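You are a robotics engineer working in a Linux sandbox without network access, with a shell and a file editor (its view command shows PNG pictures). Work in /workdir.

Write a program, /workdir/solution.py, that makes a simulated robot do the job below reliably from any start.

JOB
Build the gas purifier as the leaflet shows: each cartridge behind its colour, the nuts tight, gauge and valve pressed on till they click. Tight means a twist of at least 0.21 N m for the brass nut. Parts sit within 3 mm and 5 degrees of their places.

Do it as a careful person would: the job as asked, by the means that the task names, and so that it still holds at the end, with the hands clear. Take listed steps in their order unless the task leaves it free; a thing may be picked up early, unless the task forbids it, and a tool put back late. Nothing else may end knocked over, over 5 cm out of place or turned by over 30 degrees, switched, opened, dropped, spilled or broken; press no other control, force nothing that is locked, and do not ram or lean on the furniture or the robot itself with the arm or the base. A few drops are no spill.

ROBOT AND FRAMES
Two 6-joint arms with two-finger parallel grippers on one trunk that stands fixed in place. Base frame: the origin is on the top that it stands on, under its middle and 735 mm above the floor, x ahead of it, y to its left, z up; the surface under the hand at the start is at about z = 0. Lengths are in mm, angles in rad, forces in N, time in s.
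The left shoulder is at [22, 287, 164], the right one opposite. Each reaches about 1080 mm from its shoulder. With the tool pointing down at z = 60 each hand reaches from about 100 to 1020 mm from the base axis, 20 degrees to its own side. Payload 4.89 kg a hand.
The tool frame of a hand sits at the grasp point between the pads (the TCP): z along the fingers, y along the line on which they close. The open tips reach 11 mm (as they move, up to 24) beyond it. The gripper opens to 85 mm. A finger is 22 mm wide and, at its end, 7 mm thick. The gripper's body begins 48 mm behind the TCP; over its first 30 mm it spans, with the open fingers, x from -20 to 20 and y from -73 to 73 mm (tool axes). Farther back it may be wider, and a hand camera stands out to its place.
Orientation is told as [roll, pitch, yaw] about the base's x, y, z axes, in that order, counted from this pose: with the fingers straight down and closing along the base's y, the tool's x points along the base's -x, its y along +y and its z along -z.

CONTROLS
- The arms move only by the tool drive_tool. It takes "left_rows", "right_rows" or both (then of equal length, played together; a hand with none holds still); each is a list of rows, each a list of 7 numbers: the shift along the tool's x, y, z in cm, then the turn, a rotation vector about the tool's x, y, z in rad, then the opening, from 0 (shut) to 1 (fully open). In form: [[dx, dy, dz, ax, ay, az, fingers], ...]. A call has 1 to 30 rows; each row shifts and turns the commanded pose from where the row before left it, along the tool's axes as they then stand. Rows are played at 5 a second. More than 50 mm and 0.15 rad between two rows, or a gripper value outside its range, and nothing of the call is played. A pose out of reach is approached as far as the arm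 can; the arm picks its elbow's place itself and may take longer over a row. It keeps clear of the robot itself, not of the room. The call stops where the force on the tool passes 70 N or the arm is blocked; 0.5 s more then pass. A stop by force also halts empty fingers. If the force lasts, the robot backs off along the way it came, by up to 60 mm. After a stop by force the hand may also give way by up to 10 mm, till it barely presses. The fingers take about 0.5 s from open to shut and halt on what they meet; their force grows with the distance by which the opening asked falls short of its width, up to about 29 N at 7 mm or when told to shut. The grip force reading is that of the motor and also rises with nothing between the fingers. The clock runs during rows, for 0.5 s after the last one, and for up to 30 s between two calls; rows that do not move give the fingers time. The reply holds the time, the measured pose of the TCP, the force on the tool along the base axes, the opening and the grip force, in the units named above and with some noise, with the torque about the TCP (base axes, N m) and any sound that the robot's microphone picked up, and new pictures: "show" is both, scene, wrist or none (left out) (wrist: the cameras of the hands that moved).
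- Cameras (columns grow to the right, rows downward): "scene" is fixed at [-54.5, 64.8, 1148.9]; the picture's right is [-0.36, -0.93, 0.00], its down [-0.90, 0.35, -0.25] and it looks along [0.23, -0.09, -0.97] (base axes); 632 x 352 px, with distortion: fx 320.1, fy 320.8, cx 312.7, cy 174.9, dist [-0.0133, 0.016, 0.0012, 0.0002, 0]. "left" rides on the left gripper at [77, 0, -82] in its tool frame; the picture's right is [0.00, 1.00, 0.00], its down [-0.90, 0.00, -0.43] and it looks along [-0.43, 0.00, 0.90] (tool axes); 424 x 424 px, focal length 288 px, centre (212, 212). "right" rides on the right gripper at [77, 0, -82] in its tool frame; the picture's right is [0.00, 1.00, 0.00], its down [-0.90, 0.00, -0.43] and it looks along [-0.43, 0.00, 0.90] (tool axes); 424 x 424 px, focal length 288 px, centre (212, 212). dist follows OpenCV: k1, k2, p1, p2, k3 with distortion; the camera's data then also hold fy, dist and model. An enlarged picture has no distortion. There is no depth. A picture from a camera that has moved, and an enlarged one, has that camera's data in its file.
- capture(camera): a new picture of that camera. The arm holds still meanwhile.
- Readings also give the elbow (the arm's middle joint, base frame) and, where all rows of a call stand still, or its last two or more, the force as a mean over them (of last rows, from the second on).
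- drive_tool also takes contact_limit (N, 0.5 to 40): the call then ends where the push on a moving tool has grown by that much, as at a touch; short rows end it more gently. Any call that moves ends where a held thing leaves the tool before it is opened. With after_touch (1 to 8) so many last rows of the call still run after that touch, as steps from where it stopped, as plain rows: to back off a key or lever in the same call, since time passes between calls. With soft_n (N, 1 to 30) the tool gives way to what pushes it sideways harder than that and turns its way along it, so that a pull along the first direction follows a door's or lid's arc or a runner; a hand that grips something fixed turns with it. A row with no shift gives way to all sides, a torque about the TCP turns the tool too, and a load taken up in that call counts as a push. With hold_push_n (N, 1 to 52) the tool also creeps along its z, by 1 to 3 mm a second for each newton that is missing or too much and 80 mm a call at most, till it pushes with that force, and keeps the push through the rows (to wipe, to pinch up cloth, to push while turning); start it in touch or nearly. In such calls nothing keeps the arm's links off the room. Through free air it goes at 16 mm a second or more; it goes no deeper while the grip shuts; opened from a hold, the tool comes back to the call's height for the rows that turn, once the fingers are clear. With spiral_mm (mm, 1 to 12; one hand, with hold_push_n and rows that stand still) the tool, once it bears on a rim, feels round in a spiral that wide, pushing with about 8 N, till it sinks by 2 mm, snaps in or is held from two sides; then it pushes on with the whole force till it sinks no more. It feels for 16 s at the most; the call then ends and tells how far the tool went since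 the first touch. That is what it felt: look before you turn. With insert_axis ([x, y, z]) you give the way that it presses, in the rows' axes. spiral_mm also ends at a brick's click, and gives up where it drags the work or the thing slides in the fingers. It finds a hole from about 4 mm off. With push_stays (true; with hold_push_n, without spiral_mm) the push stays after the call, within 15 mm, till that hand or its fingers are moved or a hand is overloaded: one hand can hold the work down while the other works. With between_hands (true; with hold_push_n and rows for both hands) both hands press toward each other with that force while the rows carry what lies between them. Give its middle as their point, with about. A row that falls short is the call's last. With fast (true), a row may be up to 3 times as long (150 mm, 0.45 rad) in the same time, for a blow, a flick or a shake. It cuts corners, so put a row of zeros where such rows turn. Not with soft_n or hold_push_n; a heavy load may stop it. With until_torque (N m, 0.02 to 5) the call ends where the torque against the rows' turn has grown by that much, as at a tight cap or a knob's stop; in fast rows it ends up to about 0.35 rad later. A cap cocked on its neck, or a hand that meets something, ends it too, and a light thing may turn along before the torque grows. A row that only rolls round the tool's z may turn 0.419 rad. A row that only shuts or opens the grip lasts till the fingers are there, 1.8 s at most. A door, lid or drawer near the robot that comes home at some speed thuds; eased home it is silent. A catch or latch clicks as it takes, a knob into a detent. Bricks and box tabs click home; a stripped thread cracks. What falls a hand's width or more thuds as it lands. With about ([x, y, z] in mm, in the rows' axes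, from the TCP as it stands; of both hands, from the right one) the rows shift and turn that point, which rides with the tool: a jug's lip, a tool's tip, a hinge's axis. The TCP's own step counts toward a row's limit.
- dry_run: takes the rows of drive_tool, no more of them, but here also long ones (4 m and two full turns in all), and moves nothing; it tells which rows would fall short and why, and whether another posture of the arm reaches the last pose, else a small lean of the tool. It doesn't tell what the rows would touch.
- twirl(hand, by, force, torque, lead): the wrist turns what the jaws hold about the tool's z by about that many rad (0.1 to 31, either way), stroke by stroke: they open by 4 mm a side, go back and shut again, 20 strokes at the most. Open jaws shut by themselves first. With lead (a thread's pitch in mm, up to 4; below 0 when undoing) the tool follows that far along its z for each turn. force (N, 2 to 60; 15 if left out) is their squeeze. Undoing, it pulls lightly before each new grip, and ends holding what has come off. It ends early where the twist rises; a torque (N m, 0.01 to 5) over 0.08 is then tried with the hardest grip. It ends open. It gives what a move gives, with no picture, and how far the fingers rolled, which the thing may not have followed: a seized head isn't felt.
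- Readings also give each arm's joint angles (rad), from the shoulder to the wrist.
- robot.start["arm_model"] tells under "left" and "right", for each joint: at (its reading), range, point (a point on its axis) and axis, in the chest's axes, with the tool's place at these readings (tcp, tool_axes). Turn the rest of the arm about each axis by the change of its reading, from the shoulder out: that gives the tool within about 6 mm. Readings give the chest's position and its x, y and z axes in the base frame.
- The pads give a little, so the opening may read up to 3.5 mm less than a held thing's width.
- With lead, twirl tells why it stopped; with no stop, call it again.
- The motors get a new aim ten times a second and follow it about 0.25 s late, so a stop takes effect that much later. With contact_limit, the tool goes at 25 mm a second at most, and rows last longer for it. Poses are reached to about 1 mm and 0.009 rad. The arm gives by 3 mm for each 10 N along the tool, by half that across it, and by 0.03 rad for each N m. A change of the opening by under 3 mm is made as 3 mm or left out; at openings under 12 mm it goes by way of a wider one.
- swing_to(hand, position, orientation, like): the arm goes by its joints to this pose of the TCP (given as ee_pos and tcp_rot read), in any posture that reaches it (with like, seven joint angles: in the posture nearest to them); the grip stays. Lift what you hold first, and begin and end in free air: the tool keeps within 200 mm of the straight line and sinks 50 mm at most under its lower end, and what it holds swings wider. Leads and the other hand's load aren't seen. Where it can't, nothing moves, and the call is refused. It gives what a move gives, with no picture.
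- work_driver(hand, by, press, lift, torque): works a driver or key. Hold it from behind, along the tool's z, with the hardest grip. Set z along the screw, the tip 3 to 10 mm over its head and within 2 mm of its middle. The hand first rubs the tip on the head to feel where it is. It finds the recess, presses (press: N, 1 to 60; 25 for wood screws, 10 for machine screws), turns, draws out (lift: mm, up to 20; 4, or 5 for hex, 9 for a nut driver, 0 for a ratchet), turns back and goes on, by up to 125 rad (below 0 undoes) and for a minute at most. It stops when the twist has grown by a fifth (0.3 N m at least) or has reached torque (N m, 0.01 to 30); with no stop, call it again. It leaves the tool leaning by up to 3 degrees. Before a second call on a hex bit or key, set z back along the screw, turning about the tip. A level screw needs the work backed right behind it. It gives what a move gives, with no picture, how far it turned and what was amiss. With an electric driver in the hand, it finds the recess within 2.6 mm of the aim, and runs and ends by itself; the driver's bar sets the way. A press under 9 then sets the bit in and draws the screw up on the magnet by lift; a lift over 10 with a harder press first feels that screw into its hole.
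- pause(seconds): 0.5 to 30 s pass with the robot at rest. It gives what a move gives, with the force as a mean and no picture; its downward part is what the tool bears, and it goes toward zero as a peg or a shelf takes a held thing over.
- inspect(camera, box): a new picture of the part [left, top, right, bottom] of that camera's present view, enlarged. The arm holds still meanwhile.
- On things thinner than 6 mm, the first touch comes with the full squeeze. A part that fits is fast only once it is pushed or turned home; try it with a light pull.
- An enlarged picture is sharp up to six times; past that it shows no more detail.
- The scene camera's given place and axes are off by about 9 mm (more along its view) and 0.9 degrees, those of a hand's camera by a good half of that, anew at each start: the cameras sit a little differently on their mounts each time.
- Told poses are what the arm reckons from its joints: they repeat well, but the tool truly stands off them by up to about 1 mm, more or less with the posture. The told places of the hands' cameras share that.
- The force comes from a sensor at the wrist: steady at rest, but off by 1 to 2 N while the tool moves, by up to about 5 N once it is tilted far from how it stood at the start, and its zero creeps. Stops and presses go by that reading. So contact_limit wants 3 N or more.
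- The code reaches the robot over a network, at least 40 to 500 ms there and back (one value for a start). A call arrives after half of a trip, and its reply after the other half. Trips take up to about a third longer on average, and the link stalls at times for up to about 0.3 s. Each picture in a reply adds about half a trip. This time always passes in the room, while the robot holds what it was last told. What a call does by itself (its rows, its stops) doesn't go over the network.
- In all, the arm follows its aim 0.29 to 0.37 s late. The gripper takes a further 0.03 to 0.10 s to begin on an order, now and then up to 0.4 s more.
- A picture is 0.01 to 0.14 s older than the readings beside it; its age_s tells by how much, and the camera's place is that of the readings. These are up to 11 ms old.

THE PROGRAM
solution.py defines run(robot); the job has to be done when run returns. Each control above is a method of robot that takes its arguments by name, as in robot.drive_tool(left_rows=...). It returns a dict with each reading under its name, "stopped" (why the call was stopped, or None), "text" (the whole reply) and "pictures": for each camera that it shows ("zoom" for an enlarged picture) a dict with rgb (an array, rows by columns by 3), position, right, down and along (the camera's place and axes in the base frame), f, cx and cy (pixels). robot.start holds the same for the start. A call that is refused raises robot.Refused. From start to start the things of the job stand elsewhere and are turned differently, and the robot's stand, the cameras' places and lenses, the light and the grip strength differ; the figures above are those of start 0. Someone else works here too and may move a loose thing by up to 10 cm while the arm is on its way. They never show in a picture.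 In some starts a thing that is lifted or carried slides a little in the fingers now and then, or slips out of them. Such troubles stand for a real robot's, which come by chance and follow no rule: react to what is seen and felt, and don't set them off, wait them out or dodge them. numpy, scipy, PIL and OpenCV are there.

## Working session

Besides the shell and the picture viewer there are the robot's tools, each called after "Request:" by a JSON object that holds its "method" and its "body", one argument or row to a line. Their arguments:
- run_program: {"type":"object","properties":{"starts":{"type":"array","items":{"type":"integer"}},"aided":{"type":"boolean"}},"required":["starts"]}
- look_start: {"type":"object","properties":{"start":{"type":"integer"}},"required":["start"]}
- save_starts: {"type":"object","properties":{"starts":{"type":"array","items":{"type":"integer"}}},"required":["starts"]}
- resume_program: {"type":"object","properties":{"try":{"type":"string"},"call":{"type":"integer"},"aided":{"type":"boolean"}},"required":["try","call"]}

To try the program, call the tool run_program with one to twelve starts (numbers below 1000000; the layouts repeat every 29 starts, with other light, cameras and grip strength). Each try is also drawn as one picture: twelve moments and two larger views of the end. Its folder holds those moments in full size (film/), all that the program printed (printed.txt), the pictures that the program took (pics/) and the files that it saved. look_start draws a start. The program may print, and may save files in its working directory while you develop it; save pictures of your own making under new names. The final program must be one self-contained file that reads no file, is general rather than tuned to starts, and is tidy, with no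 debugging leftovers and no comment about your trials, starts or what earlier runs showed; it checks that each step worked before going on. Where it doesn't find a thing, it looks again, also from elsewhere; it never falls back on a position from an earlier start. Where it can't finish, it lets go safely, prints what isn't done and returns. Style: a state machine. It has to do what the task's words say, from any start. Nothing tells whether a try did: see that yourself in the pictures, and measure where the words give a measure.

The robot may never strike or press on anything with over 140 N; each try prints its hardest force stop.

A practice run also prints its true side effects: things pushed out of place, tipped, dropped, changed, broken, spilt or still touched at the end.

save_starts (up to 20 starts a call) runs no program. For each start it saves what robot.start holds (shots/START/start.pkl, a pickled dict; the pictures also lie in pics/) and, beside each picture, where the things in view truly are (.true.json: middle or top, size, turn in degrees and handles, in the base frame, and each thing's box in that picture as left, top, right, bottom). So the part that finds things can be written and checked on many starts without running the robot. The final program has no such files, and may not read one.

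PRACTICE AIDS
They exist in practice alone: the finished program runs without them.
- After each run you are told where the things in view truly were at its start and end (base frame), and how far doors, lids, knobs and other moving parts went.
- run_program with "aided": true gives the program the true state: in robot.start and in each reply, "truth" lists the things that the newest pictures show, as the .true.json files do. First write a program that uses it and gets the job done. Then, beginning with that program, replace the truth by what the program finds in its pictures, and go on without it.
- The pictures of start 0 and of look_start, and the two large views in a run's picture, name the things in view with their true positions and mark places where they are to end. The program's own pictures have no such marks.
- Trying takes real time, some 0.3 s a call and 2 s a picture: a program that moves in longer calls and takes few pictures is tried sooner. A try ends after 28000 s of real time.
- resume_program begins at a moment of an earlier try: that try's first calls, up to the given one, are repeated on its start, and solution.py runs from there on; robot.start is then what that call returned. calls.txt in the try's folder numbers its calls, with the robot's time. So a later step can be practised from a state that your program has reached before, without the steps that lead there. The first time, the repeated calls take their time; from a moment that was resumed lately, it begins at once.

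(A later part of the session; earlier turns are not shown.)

View /tmp/m446.png

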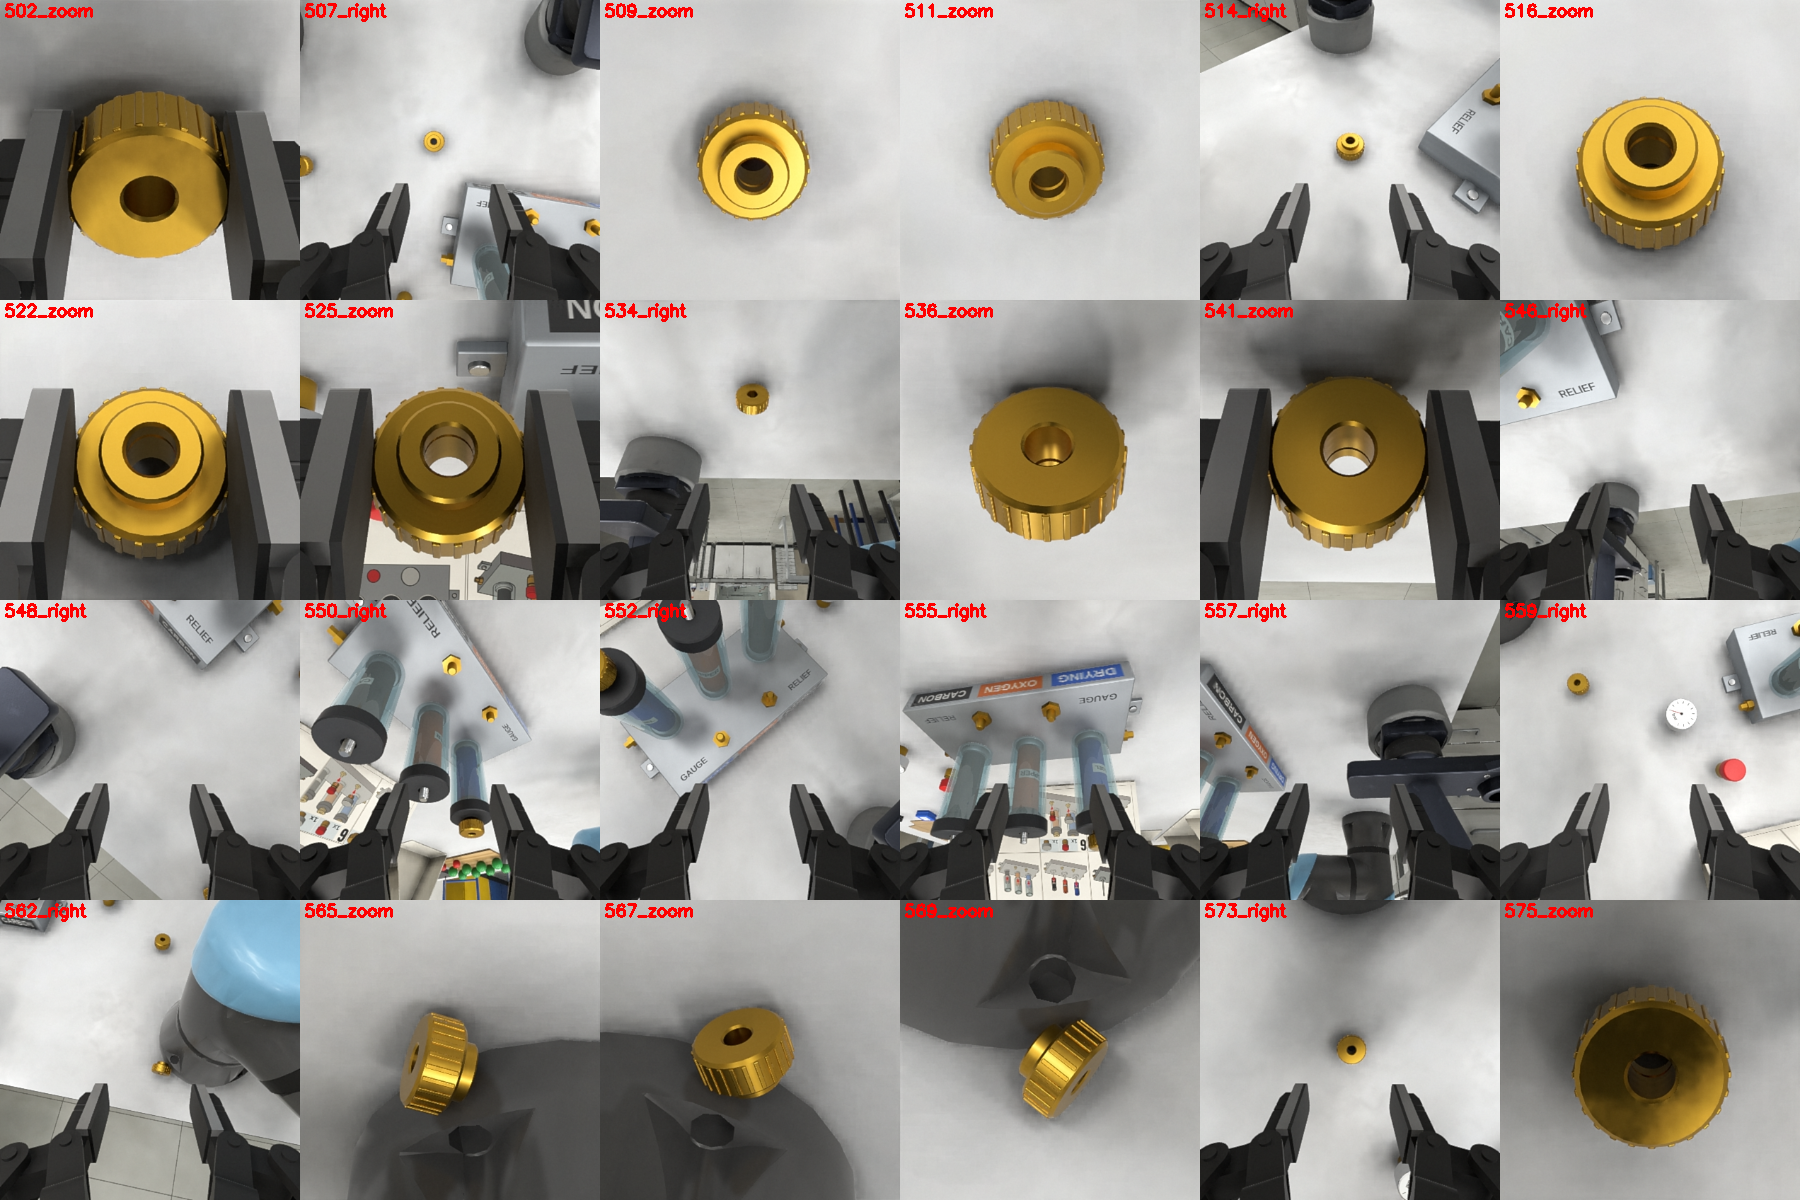

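```bash
cd /workdir && cat src/g_plan.py
```

```text
# ---------------------------------------------------------------- planning the handling

PAD_HALF_WIDTH, PAD_LENGTH, OVER_TABLE = 11.0, 37.0, 2.5
AMPLE_ROOM, FAIR_ROOM, SCANT_ROOM = 10.0, 6.0, 0.5
HOVER_MORE, OVER_PIN = 55.0, 25.0
AMPLE_SLACK, SCANT_SLACK = 22.0, 9.0
ALL_YAWS = np.arange(24) * np.pi / 12
FITTING_LEANS = (0.0, -0.25, 0.25, -0.5, 0.5)
LYING_LEANS, LYING_ROLLS, OFF_MIDDLE = (0.0, -0.4, 0.4, -0.8), (0.25, -0.25, 0.5, -0.5), 7.0
STEEP_LEANS, MORE_LEANS = (-0.75, -1.0), (-0.9, -1.1, -1.2, -0.65, 0.65, 0.8)


@dataclass(eq=False)
class Seat:
    """A place on the manifold for one part: on the rod or port at `spot`."""
    kind: Kind
    spot: tuple
    done: bool = False


@dataclass
class Stance:
    """A pose of the tool at a part's place, the fingers' opening there, and the straight way out of it."""
    position: np.ndarray
    axes: np.ndarray
    opening: float
    way: np.ndarray
    clear: float
    far: float
    room: float = 0.0

    def backed(self, distance):
        return self.position + distance * self.way

    def far_joints(self, arm):
        return arm.kinematics.inverse(self.backed(self.far), self.axes)


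@dataclass
class Plan:
    """How one arm takes a part to its seat or, with no seat, to a better place on the table."""
    arm: Arm
    parking: np.ndarray
    part: Part
    hold: Part
    pick: Stance
    place: Stance
    seat: Seat = None

    @property
    def room(self):
        return min(self.pick.room, self.place.room)

    @property
    def outcome(self):
        return self.hold.out_of(self.place.position, self.place.axes)


@dataclass
class Way:
    """A way to move a part: the part from the end it is taken by, the tool's turns to take it, and its last lean.

    With `aside`, the part is held that far off the middle of the pads."""
    taken: Part
    turns: list
    last_lean: float
    aside: float = 0.0


def finger_tips(width):
    """The outer corners of the finger tips, as far down and out as they get round a thing of this width."""
    return np.array([[x, y, tip_reach(width)] for x in (-PAD_HALF_WIDTH, PAD_HALF_WIDTH)
                     for y in (-width / 2 - 11, width / 2 + 11)])


def hold_for(part, axes, last_lean, aside=0.0):
    """The part in the tool frame, as much on the pads as the table allows with these axes and at the last lean."""
    kind, tips = part.kind, finger_tips(2 * part.kind.radius)
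    hold = Part(kind, -kind.band.mean() * (part.axis @ axes), part.axis @ axes)
    sideways = [aside] if aside else np.arange(-14, 14.5)
    shifts = np.array([[x, 0.0, z] for x in sideways for z in np.arange(-5, 40, 0.5)])
    band = hold.foot + kind.band[:, None] * hold.axis + shifts[:, None]
    depth = np.minimum(PAD_HALF_WIDTH - np.abs(band[..., 0]),
                       PAD_LENGTH / 2 - np.abs(band[..., 2] - tips[0, 2] + PAD_LENGTH / 2))
    on_pads = step_up(depth, 0.0, 1.5).mean(1)
    for up in (axes[2], tool_axes(0.0, last_lean)[2]):
        on_pads *= (tips @ up).min() - (hold.corners() @ up).min() - shifts @ up >= OVER_TABLE
    best = np.argmax(on_pads - 0.006 * np.abs(shifts[:, 0]) + 0.001 * shifts[:, 2])
    hold.foot = hold.foot + shifts[best]
    return hold if on_pads[best] > 0.45 else None


def either_end(part):
    return [part, part.reversed()] if part.lying and part.kind.ends_alike else [part]


def best_of(plans, enough=AMPLE_ROOM):
    """The first plan with enough room, or else the roomiest, or None."""
    best = None
    for plan in plans:
        if best is None or plan.room > best.room:
            best = plan
        if best.room >= enough:
            break
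    return best


class Planner:
    """Finds grasps and ways for the cell as it stands now.

    A thorough one tries more turns of the tool, and opens the fingers less, and holds parts askew."""

    def __init__(self, cell, shunned, thorough=False):
        self.cell, self.shunned, self.thorough = cell, shunned, thorough
        self.yaws = np.arange(72) * np.pi / 36 if thorough else ALL_YAWS
        self.leans = FITTING_LEANS + STEEP_LEANS + (MORE_LEANS if thorough else ())
        self.known_parkings, self.known_fits, self.known_outcomes = {}, {}, {}

    def crews(self):
        """Each arm with each parked posture of the other."""
        for arm in self.cell.free_arms():
            if arm not in self.known_parkings:
                self.known_parkings[arm] = list(self.cell.parkings(self.cell.arms[OTHER[arm.name]]))
            for parking in self.known_parkings[arm]:
                yield arm, parking

    def stances(self, arm, parking, hold, poses, ignore, lift=None):
        """The stances that put the held part's foot as in `poses` (foot, tool axes), the best first."""
        options, corners, tips = [], hold.corners(), finger_tips(30.0)
        opening = 2 * hold.kind.radius + (SCANT_SLACK if self.thorough else AMPLE_SLACK)
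        for foot, axes in poses:
            for way in [UP] + ([-axes[:, 2]] if lift is None and axes[2, 2] > -0.99 else []):
                clear = (corners @ (way @ axes)).max() - (tips @ (way @ axes)).min() + 12
                far = max(lift or 0.0, clear + HOVER_MORE)
                options.append(Stance(foot - axes @ hold.foot, axes, opening, way, clear, far))
        places = np.array([option.backed(np.linspace(0, option.far, 5)[:, None]) for option in options])
        turns = np.array([[option.axes] * 5 for option in options])
        joints = arm.kinematics.inverse(places, turns)
        joints[np.ptp(joints[..., 5], axis=1) > 2] = np.nan
        joints[np.isnan(joints).any((1, 2))] = np.nan
        rooms = arm.clearance(joints.reshape(-1, 6), hand_balls(opening), ignore, parking, None)
        rooms = rooms.reshape(len(options), -1).min(1)
        if lift is None and rooms.max() >= SCANT_ROOM:
            rooms = np.minimum(rooms, self.load_room(hold, places, turns, ignore))
        for option, room in zip(options, rooms):
            failures = sum(hand == arm.name and np.linalg.norm(option.position - position) < 30
                           and np.abs(option.axes - axes).max() < 0.3 for hand, position, axes in self.shunned)
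            option.room = min(room, SCANT_ROOM + 0.75 - 0.5 * failures) if failures else room
        rooms = np.array([option.room for option in options])
        merit = np.minimum(rooms, 25) - np.nan_to_num(np.abs(joints[:, 0, 5] - arm.joints[5]) + np.abs(joints[:, 0, 5]))
        return [options[k] for k in np.argsort(-merit) if rooms[k] >= SCANT_ROOM]

    def load_room(self, hold, places, turns, ignore):
        """Room round the held part on its way up; it need not have more than where it rests."""
        load = hold.balls()
        centres = places[:, :, None] + np.einsum("...ij,nj->...ni", turns, load[:, :3])
        balls = np.concatenate([centres, np.broadcast_to(load[:, 3:], centres.shape[:-1] + (1,))], -1)
        gaps = least_gap(MAST + self.cell.obstacles(ignore), [balls.reshape(-1, len(load), 4)]).reshape(len(places), -1)
        return np.where(gaps < gaps[:, :1] - 2, gaps, np.inf).min(1)

    def stack_at(self, seat):
        """The seat's rod or port, its collar and the parts that are on it."""
        pin, collar = self.cell.manifold.pins[seat.spot], self.cell.manifold.collars[seat.spot]
        return [pin, collar] + [part for part in self.cell.fitted if flat_distance(part.foot, pin.place) < 10]

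    def fit_stances(self, arm, parking, hold, lean, seat):
        key = (arm.name, parking[0], lean, seat)
        if key not in self.known_fits:
            foot = self.cell.manifold.point([*seat.spot, seat.kind.seat], arm.name)
            stack = self.stack_at(seat)
            self.known_fits[key] = self.stances(arm, parking, hold, [(foot, tool_axes(yaw, lean)) for yaw in self.yaws],
                                                stack, stack[0].top - seat.kind.seat + OVER_PIN)
        return self.known_fits[key]

    @staticmethod
    def gets_to(arm, parking, pick):
        """Whether the arm has a free way to the part."""
        return arm.route(pick.far_joints(arm), riding=riding_balls(pick.opening), other_joints=parking) is not None

    @staticmethod
    def gets_on(plan):
        """Whether the arm has a free way on with the part."""
        arm, riding = plan.arm, riding_balls(2 * plan.part.kind.radius, plan.hold)
        return arm.route(plan.place.far_joints(arm), plan.pick.far_joints(arm), riding=riding, ignore=[plan.part],
                         other_joints=plan.parking) is not None

    def fits(self, part, seat):
        """Plans that take the part straight to its seat. What is screwed or pressed is held upright."""
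        if not part.upright:
            return
        for lean in (0.0,) if part.kind in FASTENERS else FITTING_LEANS:
            hold = hold_for(part, tool_axes(0.0, lean), lean)
            for arm, parking in self.crews() if hold else ():
                places = self.fit_stances(arm, parking, hold, lean, seat)
                poses = [(part.foot, tool_axes(yaw, lean)) for yaw in self.yaws]
                picks = self.stances(arm, parking, hold, poses, [part]) if places else []
                plans = (Plan(arm, parking, part, hold, pick, place, seat) for pick, place in zip(picks[:3], places * 3)
                         if self.gets_to(arm, parking, pick))
                yield from islice(filter(self.gets_on, plans), 1)

    def free_spots(self, part):
        """Places on the bare table that are well clear of everything, the handiest first."""
        spots = WORK_GRID[::5, ::5] + 15 * UP
        inside = ConvexHull(np.array(self.cell.work_places)[:, :2]).equations
        bases = [Post(arm.kinematics.foot, 190.0, 100.0) for arm in self.cell.arms.values()]
        gaps = np.min([thing.distance(spots) for thing in self.cell.obstacles([part]) + MAST + bases], 0)
        gaps = np.minimum(gaps, self.cell.bare_table[::5, ::5] + 25) - part.kind.radius
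        free = (gaps > 45) & ((spots[..., :2] @ inside[:, :2].T + inside[:, 2]).max(-1) < 30)
        away = np.linalg.norm(spots - at_height(part.middle, 15), axis=-1)
        free &= (away > 50) | (not part.upright)
        cost = away - 4 * np.minimum(gaps, 90)
        chosen = []
        for spot in spots[free][np.argsort(cost[free])]:
            if all(flat_distance(spot, other) > 55 for other in chosen):
                chosen.append(spot)
        return chosen

    def handy_spots(self, part, seat):
        """The free spots at which an arm that reaches the seat can take the part upright, and its room at the seat."""
        spots, handy, seat_room = self.free_spots(part)[:40], set(), 0.0
        hold = hold_for(Part.resting(part.kind, np.zeros(3), UP), tool_axes(0.0), 0.0)
        poses = [(at_height(spot, 0), tool_axes(yaw)) for spot in spots for yaw in ALL_YAWS[1::6]]
        for hand in HANDS if spots else ():
            for arm, parking in self.crews():
                places = self.fit_stances(arm, parking, hold, 0.0, seat) if arm.name == hand else []
                if places and self.gets_to(arm, parking, places[0]):
                    picks = [s for s in self.stances(arm, parking, hold, poses, [part]) if s.room >= 1.5 * AMPLE_ROOM]
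                    handy |= {k for k, spot in enumerate(spots) for s in picks if flat_distance(s.position, spot) < 20}
                    seat_room = max(seat_room, places[0].room)
                    break
        return [spots[k] for k in sorted(handy)], seat_room

    def rightings(self, part):
        """The ways to turn the part toward upright."""
        swings, ways = [], []
        for taken in either_end(part):
            yaw, rise = taken.yaw, np.pi / 2 - taken.pitch
            swings += ([(taken, [yaw], rise), (taken, [yaw + np.pi], -rise)] if part.lying
                       else [(taken, self.yaws, np.pi / 2), (taken, self.yaws, -np.pi / 2)])
        for lean, (taken, yaws, swing) in product((0.55, 0.4, 0.7), swings):
            first, last = (lean - swing, lean) if swing > 0 else (lean, lean + swing)
            ways.append(Way(taken, [tool_axes(yaw, first) for yaw in yaws], last))
        return ways

    def shifts(self, part):
        """The ways to move the part as it rests; one that leans on something is set down as it can rest alone."""
        asides = (0.0, OFF_MIDDLE, -OFF_MIDDLE) if self.thorough else (0.0,)
        if not part.lying:
            return [Way(part, [tool_axes(yaw, lean) for yaw in self.yaws], lean, aside)
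                    for aside in asides for lean in self.leans]
        styles = [(0.0, aside) for aside in asides] + [(roll, 0.0) for roll in LYING_ROLLS if self.thorough]
        ends = [(taken, yaw, sign * (taken.settled().pitch - taken.pitch)) for taken in either_end(part)
                for yaw, sign in ((taken.yaw, 1), (taken.yaw + np.pi, -1))]
        return [Way(taken, [turn(roll * part.axis) @ tool_axes(yaw, lean)], lean + swing, aside)
                for roll, aside in styles for lean in LYING_LEANS for taken, yaw, swing in ends]

    def moves(self, part, ways, spots, helps):
        """Plans that take the part in one of these ways and set it down on one of the spots so that it `helps`."""
        for way in ways if spots else ():
            hold = hold_for(way.taken, way.turns[0], way.last_lean, way.aside)
            for arm, parking in self.crews() if hold else ():
                poses = [(way.taken.foot, axes) for axes in way.turns]
                picks = [pick for pick in self.stances(arm, parking, hold, poses, [part])[:3]
                         if self.gets_to(arm, parking, pick)]
                plans = (Plan(arm, parking, part, hold, picks[0], place)
                         for place in self.rests(arm, parking, part, hold, way.last_lean, spots)) if picks else ()
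                yield from islice((plan for plan in islice(plans, 24) if helps(plan) and self.gets_on(plan)), 1)

    def rests(self, arm, parking, part, hold, lean, spots):
        """Stances that set the held part down on the spots: a few for each, ample room first."""
        scant = []
        for spot in spots:
            poses = [(Part.resting(part.kind, spot, axes @ hold.axis).foot, axes)
                     for axes in (tool_axes(yaw, lean) for yaw in ALL_YAWS[::2])]
            places = [place for place in self.stances(arm, parking, hold, poses, [part]) if place.way is UP]
            for place in places[:6 if hold.out_of(*poses[0]).lying else 1]:
                if place.room >= AMPLE_ROOM:
                    yield place
                else:
                    scant.append(place)
        yield from scant

    def pick_anew(self, plan, axes):
        """The plan's grasp at its part's present place, with the tool's axes as given, or None."""
        picks = self.stances(plan.arm, plan.parking, plan.hold, [(plan.part.foot, axes)], [plan.part])
        return next((pick for pick in picks if pick.way @ plan.pick.way > 0.99), None)

    def put_back(self, plan):
        """A plan that sets the part in the hand down as it rested before, on its old place or a free one, or None."""
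        arm, part, pick = plan.arm, plan.part, plan.pick
        hold, lean = part.into(pick.position, pick.axes), -np.arcsin(pick.axes[2, 0])
        spots = ([part.middle] if part.on_table else []) + self.free_spots(part)
        for place in islice(self.rests(arm, plan.parking, part, hold, lean, spots), 30):
            if arm.route(place.far_joints(arm)) is not None:
                return Plan(arm, plan.parking, part, hold, pick, place)
        return None

    def afterwards(self, move, question):
        """The answer of a planner for the cell as the move would leave it."""
        key = (move.part, question, *np.round([*move.outcome.foot, *10 * move.outcome.axis]))
        if key not in self.known_outcomes:
            moved = move.outcome.settled()
            with self.cell.supposing(move.part, moved):
                self.known_outcomes[key] = question(Planner(self.cell, self.shunned), moved)
        return self.known_outcomes[key]

    def relay(self, part, seat):
        """A move after which the part is easy to fit, or nearer to upright, or easier to set upright; or None."""
        def fits_next(planner, moved):
            return not moved.upright or planner.fit_room(moved, seat) >= min(AMPLE_ROOM, seat_room - 1)

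        def rights_next(planner, moved):
            return any(move.room >= better for move in planner.moves(moved, planner.rightings(moved), spots[:6], bool))

        spots, seat_room = self.handy_spots(part, seat)
        ways = self.shifts(part) if part.upright else self.rightings(part)
        direct = best_of(self.moves(part, ways, spots, lambda move: self.afterwards(move, fits_next)))
        if part.upright or (direct and direct.room >= FAIR_ROOM):
            return direct
        better = direct.room + 4 if direct else 0.0
        shift = best_of(self.moves(part, self.shifts(part), spots, lambda move: self.afterwards(move, rights_next)))
        return shift if shift and shift.room >= better else direct

    def clearings(self, pairs):
        """Moves that take away another part that bars the way to one of these parts or seats."""
        def unbarred(planner, _=None):
            return any(planner.fit_room(part, seat) > 0 or (not part.upright and planner.relay(part, seat))
                       for part, seat in pairs if part in self.cell.loose)

        places = [part.middle for part, _ in pairs] + [self.stack_at(seat)[0].place for _, seat in pairs]
        places += [arm.kinematics.foot for arm in self.cell.arms.values()]
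        gaps = {other: min(flat_distance(other.middle, place) for place in places) for other in self.cell.loose}
        for other in sorted(gaps, key=gaps.get):
            with self.cell.supposing(other):
                bars = gaps[other] < 260 and unbarred(Planner(self.cell, self.shunned))
            if bars:
                yield from self.moves(other, self.shifts(other), self.free_spots(other),
                                      lambda move: self.afterwards(move, unbarred))

    def fit_room(self, part, seat):
        plan = best_of(self.fits(part, seat))
        return plan.room if plan else 0.0

    def next_plan(self, seats):
        """The best next move toward filling one of these seats, or None."""
        pairs = [(part, seat) for seat in seats for part in self.cell.loose if part.kind is seat.kind]
        first_pairs = list({part: seat for part, seat in reversed(pairs)}.items())
        plan = best_of(plan for pair in first_pairs for plan in self.fits(*pair))
        if plan is None or plan.pick.room < AMPLE_ROOM:
            move = best_of(filter(None, (self.relay(*pair) for pair in first_pairs)))
            if move and (plan is None or move.room > plan.room + 4):
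                return move
        return plan or best_of(self.clearings(first_pairs))


# ---------------------------------------------------------------- a leaflet in the way

PINCH_OPENING, OFF_TABLE, OFF_EDGE = 45.0, 30.0, 45.0
PINCHES = list(product((0.0, 50.0, -50.0, 100.0, -100.0), (0.0, 0.25, -0.25, 0.5, -0.5), (1, -1)))
LIFTS = np.array([rise * UP + far * heading(yaw)
                  for rise, far, yaw in product((180, 210, 240), (50, 100, 150, 200), ALL_YAWS)])


@dataclass(eq=False)
class Hoist:
    """How one arm holds a leaflet up while the other works; the other waits at `parking` as it goes up or down.

    From just over its place the leaflet goes straight to `lifted`, and on by the `legs` to `aloft`."""
    arm: Arm
    parking: np.ndarray
    board: Board
    pinch: Stance
    lifted: np.ndarray = None
    legs: list = None
    room: float = 0.0

    @property
    def aloft(self):
        return self.legs[-1][-1]

    @property
    def legs_back(self):
        stops = [self.lifted] + [leg[-1] for leg in self.legs]
        return [np.vstack([leg[-2::-1], stop]) for leg, stop in zip(self.legs, stops)][::-1]

    def balls(self):
        balls = self.board.balls()
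        return np.column_stack([(balls[:, :3] - self.pinch.position) @ self.pinch.axes, balls[:, 3]])

    @contextmanager
    def supposed(self):
        self.arm.hoist = self
        try:
            yield
        finally:
            self.arm.hoist = None


def pinches_on(board, arm, parking):
    """The stances in which the arm has room to take the leaflet by its top edge."""
    hand = hand_balls(PINCH_OPENING)
    for aside, slant, way in PINCHES:
        position, axes = board.pinch(aside, slant, way)
        pinch = Stance(position, axes, PINCH_OPENING, -board.pinch(aside, 0.0, way)[1][:, 2], OFF_EDGE, OFF_EDGE)
        joints = arm.kinematics.inverse(np.array([position, pinch.backed(pinch.far)]), axes)
        pinch.room = arm.clearance(joints, hand, [board], parking).min()
        over_edge = (board.distance(position + hand[:4, :3] @ axes.T) - hand[:4, 3]).min()
        if pinch.room > AMPLE_ROOM and over_edge > FAIR_ROOM:
            yield pinch


def hoist_by(arm, parking, board, pinch):
    """The hoist with this pinch that lifts the leaflet by the roomiest straight way."""
    hoist = Hoist(arm, parking, board, pinch)
    ways = np.linspace(pinch.position + OFF_TABLE * UP, pinch.position + LIFTS, 8, axis=1)
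    joints = arm.kinematics.inverse(ways, pinch.axes)
    with hoist.supposed():
        rooms = arm.clearance(joints.reshape(-1, 6), other_joints=parking, floor=None).reshape(len(ways), -1)
    best = np.argmax(np.minimum(rooms.min(1), TRAVEL_ROOM) + 0.2 * rooms[:, -1])
    hoist.lifted, hoist.room = joints[best, -1], min(rooms[best].min(), pinch.room)
    return hoist


def hoists_of(cell, board, arm):
    """The ways for the arm to take the leaflet up level and hold it high on its own side, the roomiest first."""
    hoists = [hoist_by(arm, parking, board, pinch) for parking in cell.parkings(cell.arms[OTHER[arm.name]], reclined)
              for pinch in pinches_on(board, arm, parking)]
    for hoist in sorted(hoists, key=lambda hoist: -hoist.room):
        if hoist.room > FAIR_ROOM and Planner.gets_to(arm, hoist.parking, hoist.pinch):
            _, lift, bend, fold, sway, roll = hoist.lifted
            aloft = np.append(high_pose(-0.55, fold - lift - bend)[:4], [sway, roll])
            with hoist.supposed():
                hoist.legs = arm.route(aloft, hoist.lifted, other_joints=hoist.parking)
            if hoist.legs is not None:
                yield hoist


def plan_hoist(cell, shunned, seats):
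    """A way to hold a leaflet up after which the other arm can get on with these seats, or None."""
    for board, arm in product(cell.boards, cell.free_arms()):
        for hoist in islice(hoists_of(cell, board, arm), 2):
            with hoist.supposed():
                if Planner(cell, shunned).next_plan(seats):
                    return hoist
    return None
```

```bash
cd /workdir && cat src/a_kin.py src/b_space.py
```

```text
"""Builds the gas purifier: cartridges, sleeves, lids, nuts, then gauge and valve."""
from contextlib import contextmanager
from dataclasses import dataclass
from enum import Enum, auto
from itertools import chain, islice, permutations, product
from operator import itemgetter

import cv2
import numpy as np
from scipy import ndimage
from scipy.spatial import ConvexHull
from scipy.spatial.transform import Rotation

# Lengths are in mm, angles in rad and forces in N, in the base frame unless told otherwise.

HANDS = ("left", "right")
OTHER = {"left": "right", "right": "left"}
UP = np.array([0.0, 0.0, 1.0])


class Trouble(Exception):
    """A step did not work out."""


# A fit or a plan that has too little to work on is a setback like any other.
SETBACKS = (Trouble, ArithmeticError, LookupError, ValueError, cv2.error)


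# ---------------------------------------------------------------- geometry

DOWN = np.diag([-1.0, 1.0, -1.0])


def unit(v):
    v = np.asarray(v, float)
    return v / np.maximum(np.linalg.norm(v, axis=-1, keepdims=True), 1e-12)


def turn(rotvec):
    return Rotation.from_rotvec(rotvec).as_matrix()


def rotvec_of(matrix):
    return Rotation.from_matrix(matrix).as_rotvec()


def turn_between(start, end):
    """The least turn that takes one direction to another."""
    pivot = np.cross(start, end)
    return turn(unit(pivot) * np.arctan2(np.linalg.norm(pivot), start @ end))


def yawed(yaw):
    c, s = np.cos(yaw), np.sin(yaw)
    return np.array([[c, -s, 0.0], [s, c, 0.0], [0.0, 0.0, 1.0]])


def tool_axes(yaw, lean=0.0):
    """Axes of a tool that points down, its tips leant toward its heading by `lean`."""
    return yawed(yaw) @ turn([0.0, -lean, 0.0]) @ DOWN


def heading(yaw):
    return np.array([np.cos(yaw), np.sin(yaw), 0.0])


def wrap(angle):
    return (angle + np.pi) % (2 * np.pi) - np.pi


def at_height(point, z):
    return np.array([point[0], point[1], z], float)


def flat_distance(a, b):
    return float(np.hypot(a[0] - b[0], a[1] - b[1]))


def dot(a, b):
    return np.sum(a * b, axis=-1)


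def across(axis):
    """Two unit vectors at right angles to `axis` and to each other."""
    first = unit(np.cross(axis, [1.0, 0.0, 0.0] if abs(axis[0]) < 0.8 else [0.0, 1.0, 0.0]))
    return first, np.cross(axis, first)


# ---------------------------------------------------------------- the arms

UPPER_ARM, FOREARM, WRIST_STEP, TOOL_LENGTH = 425.0, 392.0, 100.0, 242.0
SHOULDER_SIDE, FOREARM_SIDE, WRIST_SIDE = 138.0, 7.0, 134.0
ARM_JOINTS = [0, 1, 3, 4, 5, 6]
FULL_OPENING = 85.0
CAMERA_PLACE = np.array([77.0, 0.0, -82.0])
CAMERA_AXES = np.array([[0.0, 1.0, 0.0], [-0.9026, 0.0, -0.4305], [-0.4305, 0.0, 0.9026]]).T


def tip_reach(opening):
    """How far the finger tips stand beyond the TCP at this opening."""
    return float(np.sqrt(57.15 ** 2 - (opening / 2 - 5) ** 2) - 32.1)


def balls_along(a, b, radius, count):
    share = np.linspace(0, 1, count)[:, None]
    centres = a[..., None, :] * (1 - share) + b[..., None, :] * share
    return np.concatenate([centres, np.full(centres.shape[:-1] + (1,), float(radius))], -1)


BULKY_BALLS, HAND_BALLS = 12, 40


def hand_balls(opening):
    """Gripper and camera as balls [x, y, z, radius] in the tool frame, the bulky ones first."""
    half, tip = opening / 2, tip_reach(opening)
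    balls = [(0, 0, -100, 42), (0, 0, -128, 42), (84, 0, -97, 26), (55, 0, -112, 13)]
    for side in (-1, 1):
        balls += [(0, side * 20, -70, 23), (0, side * (half + 14), tip - 52, 15),
                  (0, side * (half / 2 + 33), tip / 2 - 60, 17), (0, side * (half / 5 + 48), -80, 17)]
    for side, x in product((-1, 1), (-6, 6)):
        balls += [(x, side * (half + 3.5), tip - 5 - 8 * k, 5) for k in range(4)]
        balls += [(x, side * (half + 7), tip - 20 - 10 * k, 7) for k in range(3)]
    return np.array(balls, float)


class Kinematics:
    """One arm in its elbow-up, wrist-down posture; joints come as arrays [..., 6]."""

    def __init__(self, model, chest):
        self.foot = np.array(model["point"][0]) + [0.0, 0.0, chest[2]]
        self.side = float(np.sign(model["axis"][0][2]))
        self.limits = np.array(model["range"])[ARM_JOINTS]

    def chain(self, q):
        s = self.side
        a, zero = s * q[..., 0], np.zeros(q.shape[:-1])
        out = np.stack([np.cos(a), np.sin(a), zero], -1)
        left = np.stack([-np.sin(a), np.cos(a), zero], -1)

        def leaning(angle):
            return np.sin(angle)[..., None] * out + np.cos(angle)[..., None] * UP

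        pitch = q[..., 1] + q[..., 2] - q[..., 3]
        elbow = self.foot + UPPER_ARM * leaning(q[..., 1])
        wrist = elbow + FOREARM * leaning(q[..., 1] + q[..., 2])
        step = leaning(pitch + np.pi / 2)
        z = -np.sin(q[..., 4:5]) * leaning(pitch) + np.cos(q[..., 4:5]) * s * left
        x = -np.cos(q[..., 5:6]) * step - np.sin(q[..., 5:6]) * s * np.cross(z, step)
        centre = wrist + s * WRIST_SIDE * left + WRIST_STEP * step
        return s * left, elbow, wrist, step, centre, np.stack([x, np.cross(z, x), z], -1)

    def forward(self, q):
        centre, axes = self.chain(np.asarray(q, float))[-2:]
        return centre + TOOL_LENGTH * axes[..., 2], axes

    def inverse(self, position, axes):
        """Joints for these poses; NaN where they are out of reach."""
        s, z = self.side, axes[..., 2]
        centre = position - TOOL_LENGTH * z - self.foot
        with np.errstate(invalid="ignore"):
            radius = np.hypot(centre[..., 0], centre[..., 1])
            a = wrap(np.arctan2(centre[..., 1], centre[..., 0]) - np.arcsin(s * WRIST_SIDE / radius))
            out = np.stack([np.cos(a), np.sin(a), 0 * a], -1)
            left = np.stack([-np.sin(a), np.cos(a), 0 * a], -1)
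            step = unit(np.cross(z, left))
            pitch = np.arctan2(-step[..., 2], dot(step, out))
            wrist = centre - WRIST_STEP * step
            reach, rise = dot(wrist, out), wrist[..., 2]
            bend = np.arccos((reach ** 2 + rise ** 2 - UPPER_ARM ** 2 - FOREARM ** 2)
                             / (2 * UPPER_ARM * FOREARM))
            lift = np.arctan2(reach, rise) - np.arctan2(FOREARM * np.sin(bend),
                                                        UPPER_ARM + FOREARM * np.cos(bend))
            sway = np.arccos(np.clip(s * dot(z, left), -1, 1))
            roll = np.arctan2(-s * dot(axes[..., 0], np.cross(z, step)), -dot(axes[..., 0], step))
            q = np.stack(np.broadcast_arrays(s * a, lift, bend, lift + bend - pitch, sway, roll), -1)
            fine = ((q > self.limits[:, 0] + 0.04) & (q < self.limits[:, 1] - 0.04)).all(-1)
            fine &= (bend > 0.3) & (np.abs(sway - np.pi / 2) < 1.2)
        return np.where(fine[..., None], q, np.nan)

    def balls(self, q, hand):
        """The arm as groups of balls, from the shoulder out; `hand` rides on the tool."""
        inward, elbow, wrist, step, centre, axes = self.chain(np.asarray(q, float))
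        foot, z = np.broadcast_to(self.foot, elbow.shape), axes[..., 2]
        wrist_inner = wrist + WRIST_SIDE * inward
        riding = np.einsum("...ij,nj->...ni", axes, hand[:, :3]) + (centre + TOOL_LENGTH * z)[..., None, :]
        groups = {
            "post": [balls_along(foot - [0, 0, 130], foot + [0, 0, 15], 64, 5),
                     balls_along(foot - [0, 0, 175], foot, 80, 1)],
            "shoulder": [balls_along(foot + 50 * inward, foot + SHOULDER_SIDE * inward, 61, 5),
                         balls_along(foot + 162 * inward - 25 * UP, foot, 37, 1)],
            "upper": [balls_along(foot + SHOULDER_SIDE * inward, elbow + SHOULDER_SIDE * inward, 52, 10),
                      balls_along(elbow + 15 * inward, elbow + 155 * inward, 62, 4)],
            "fore": [balls_along(elbow + FOREARM_SIDE * inward, wrist + FOREARM_SIDE * inward, 43, 11)],
            "wrist": [balls_along(wrist - 15 * inward, wrist_inner, 42, 5),
                      balls_along(wrist_inner - 20 * step, centre, 42, 4),
                      balls_along(centre - 20 * z, centre + 85 * z, 42, 4)],
            "hand": [np.concatenate([riding, np.broadcast_to(hand[:, 3:], riding.shape[:-1] + (1,))], -1)],
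        }
        return {name: np.concatenate(balls, -2) for name, balls in groups.items()}


# ---------------------------------------------------------------- obstacles

def corner_distance(first, second):
    """Signed distance to a solid from the signed distances to two of its faces at right angles."""
    return np.hypot(np.maximum(first, 0), np.maximum(second, 0)) + np.minimum(np.maximum(first, second), 0)


@dataclass(eq=False)
class Post:
    """An upright cylinder."""
    place: np.ndarray
    radius: float
    top: float

    def distance(self, p):
        side = np.hypot(p[..., 0] - self.place[0], p[..., 1] - self.place[1]) - self.radius
        over = p[..., 2] - self.top
        return corner_distance(side, over)

    def corners(self):
        return np.array([at_height(self.place, z) + 1.1 * self.radius * heading(k * np.pi / 4)
                         for k in range(8) for z in (0.0, self.top)])


@dataclass(eq=False)
class Bar:
    """A cylinder with round ends."""
    start: np.ndarray
    end: np.ndarray
    radius: float

    def distance(self, p):
        way = self.end - self.start
        share = np.clip((p - self.start) @ way / (way @ way), 0, 1)
        return np.linalg.norm(p - self.start - share[..., None] * way, axis=-1) - self.radius


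@dataclass(eq=False)
class Box:
    centre: np.ndarray
    axes: np.ndarray
    half: np.ndarray

    def distance(self, p):
        beyond = np.abs((p - self.centre) @ self.axes) - self.half
        return np.linalg.norm(np.maximum(beyond, 0), axis=-1) + np.minimum(beyond.max(-1), 0)

    def corners(self):
        signs = np.array([[x, y, z] for x in (-1, 1) for y in (-1, 1) for z in (-1, 1)])
        return self.centre + (signs * self.half) @ self.axes.T


@dataclass(eq=False)
class Balls:
    balls: np.ndarray

    def distance(self, p):
        flat = p.reshape(-1, 3)
        squares = (flat ** 2).sum(1)[:, None] - 2 * flat @ self.balls[:, :3].T + (self.balls[:, :3] ** 2).sum(1)
        return (np.sqrt(np.maximum(squares, 0)) - self.balls[:, 3]).min(1).reshape(p.shape[:-1])


class Surroundings:
    """All that lies well beyond the work places, the arms' feet and the outposts; other things may stand there."""
    HEIGHT = 265.0

    def __init__(self, places, feet, outposts):
        self.sides = ConvexHull([(place + margin * heading(k * np.pi / 6))[:2] for k in range(12)
                                 for group, margin in ((places, 195.0), (feet, 290.0)) for place in group]).equations
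        self.outposts = list(outposts)

    def distance(self, p):
        side = -(p[..., :2] @ self.sides[:, :2].T + self.sides[:, 2]).max(-1)
        for place in self.outposts:
            side = np.maximum(side, 240.0 - np.hypot(p[..., 0] - place[0], p[..., 1] - place[1]))
        return corner_distance(side, p[..., 2] - self.HEIGHT)


FAR_ENOUGH = 40.0


def least_gap(things, groups):
    """For each pose, the least gap between the things and these groups of balls [pose, ball, 4]."""
    centres = np.stack([balls[..., :3].mean(1) for balls in groups])
    sizes = np.stack([(np.linalg.norm(balls[..., :3] - centre[:, None], axis=-1) + balls[..., 3]).max(1)
                      for balls, centre in zip(groups, centres)])
    gaps = np.full(len(groups[0]), FAR_ENOUGH)
    for thing in things:
        for balls, near in zip(groups, thing.distance(centres) - sizes < gaps):
            if near.any():
                gaps[near] = np.minimum(gaps[near], (thing.distance(balls[near, :, :3]) - balls[near, :, 3]).min(1))
    return gaps


def mutual_gap(first, second):
    """For each pose, the least gap between two groups of balls."""
    a, b = first[..., :3], second[..., :3]
    squares = dot(a, a)[:, :, None] - 2 * a @ b.swapaxes(1, 2) + dot(b, b)[:, None]
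    return (np.sqrt(np.maximum(squares, 0)) - first[:, :, None, 3] - second[:, None, :, 3]).min((1, 2))


MAST = [Post(np.zeros(2), 50.0, 100.0),
        Box(np.array([-20.0, 0.0, 107.0]), np.eye(3), np.array([104.0, 28.0, 14.0])),
        Bar(np.array([0.0, 0.0, 110.0]), np.array([-170.0, 0.0, 860.0]), 20.0),
        Box(np.array([-160.0, 0.0, 880.0]), np.eye(3), np.array([110.0, 100.0, 80.0]))]
MAST_BALLS = np.vstack([balls_along(MAST[2].start, MAST[2].end, 22, 30), balls_along(20 * UP, 80 * UP, 56, 3),
                        balls_along(np.array([-105.0, 0.0, 107.0]), np.array([65.0, 0.0, 107.0]), 36, 8)])

# The arms keep out of the space behind the table on the left, which benches and tall furniture may take up.
FURNITURE = [Box(np.array([-597.0, 1075.0, 0.0]), np.eye(3), np.array([500.0, 750.0, 190.0])),
             Box(np.array([-597.0, 1400.0, 0.0]), np.eye(3), np.array([500.0, 750.0, 1500.0]))]
```

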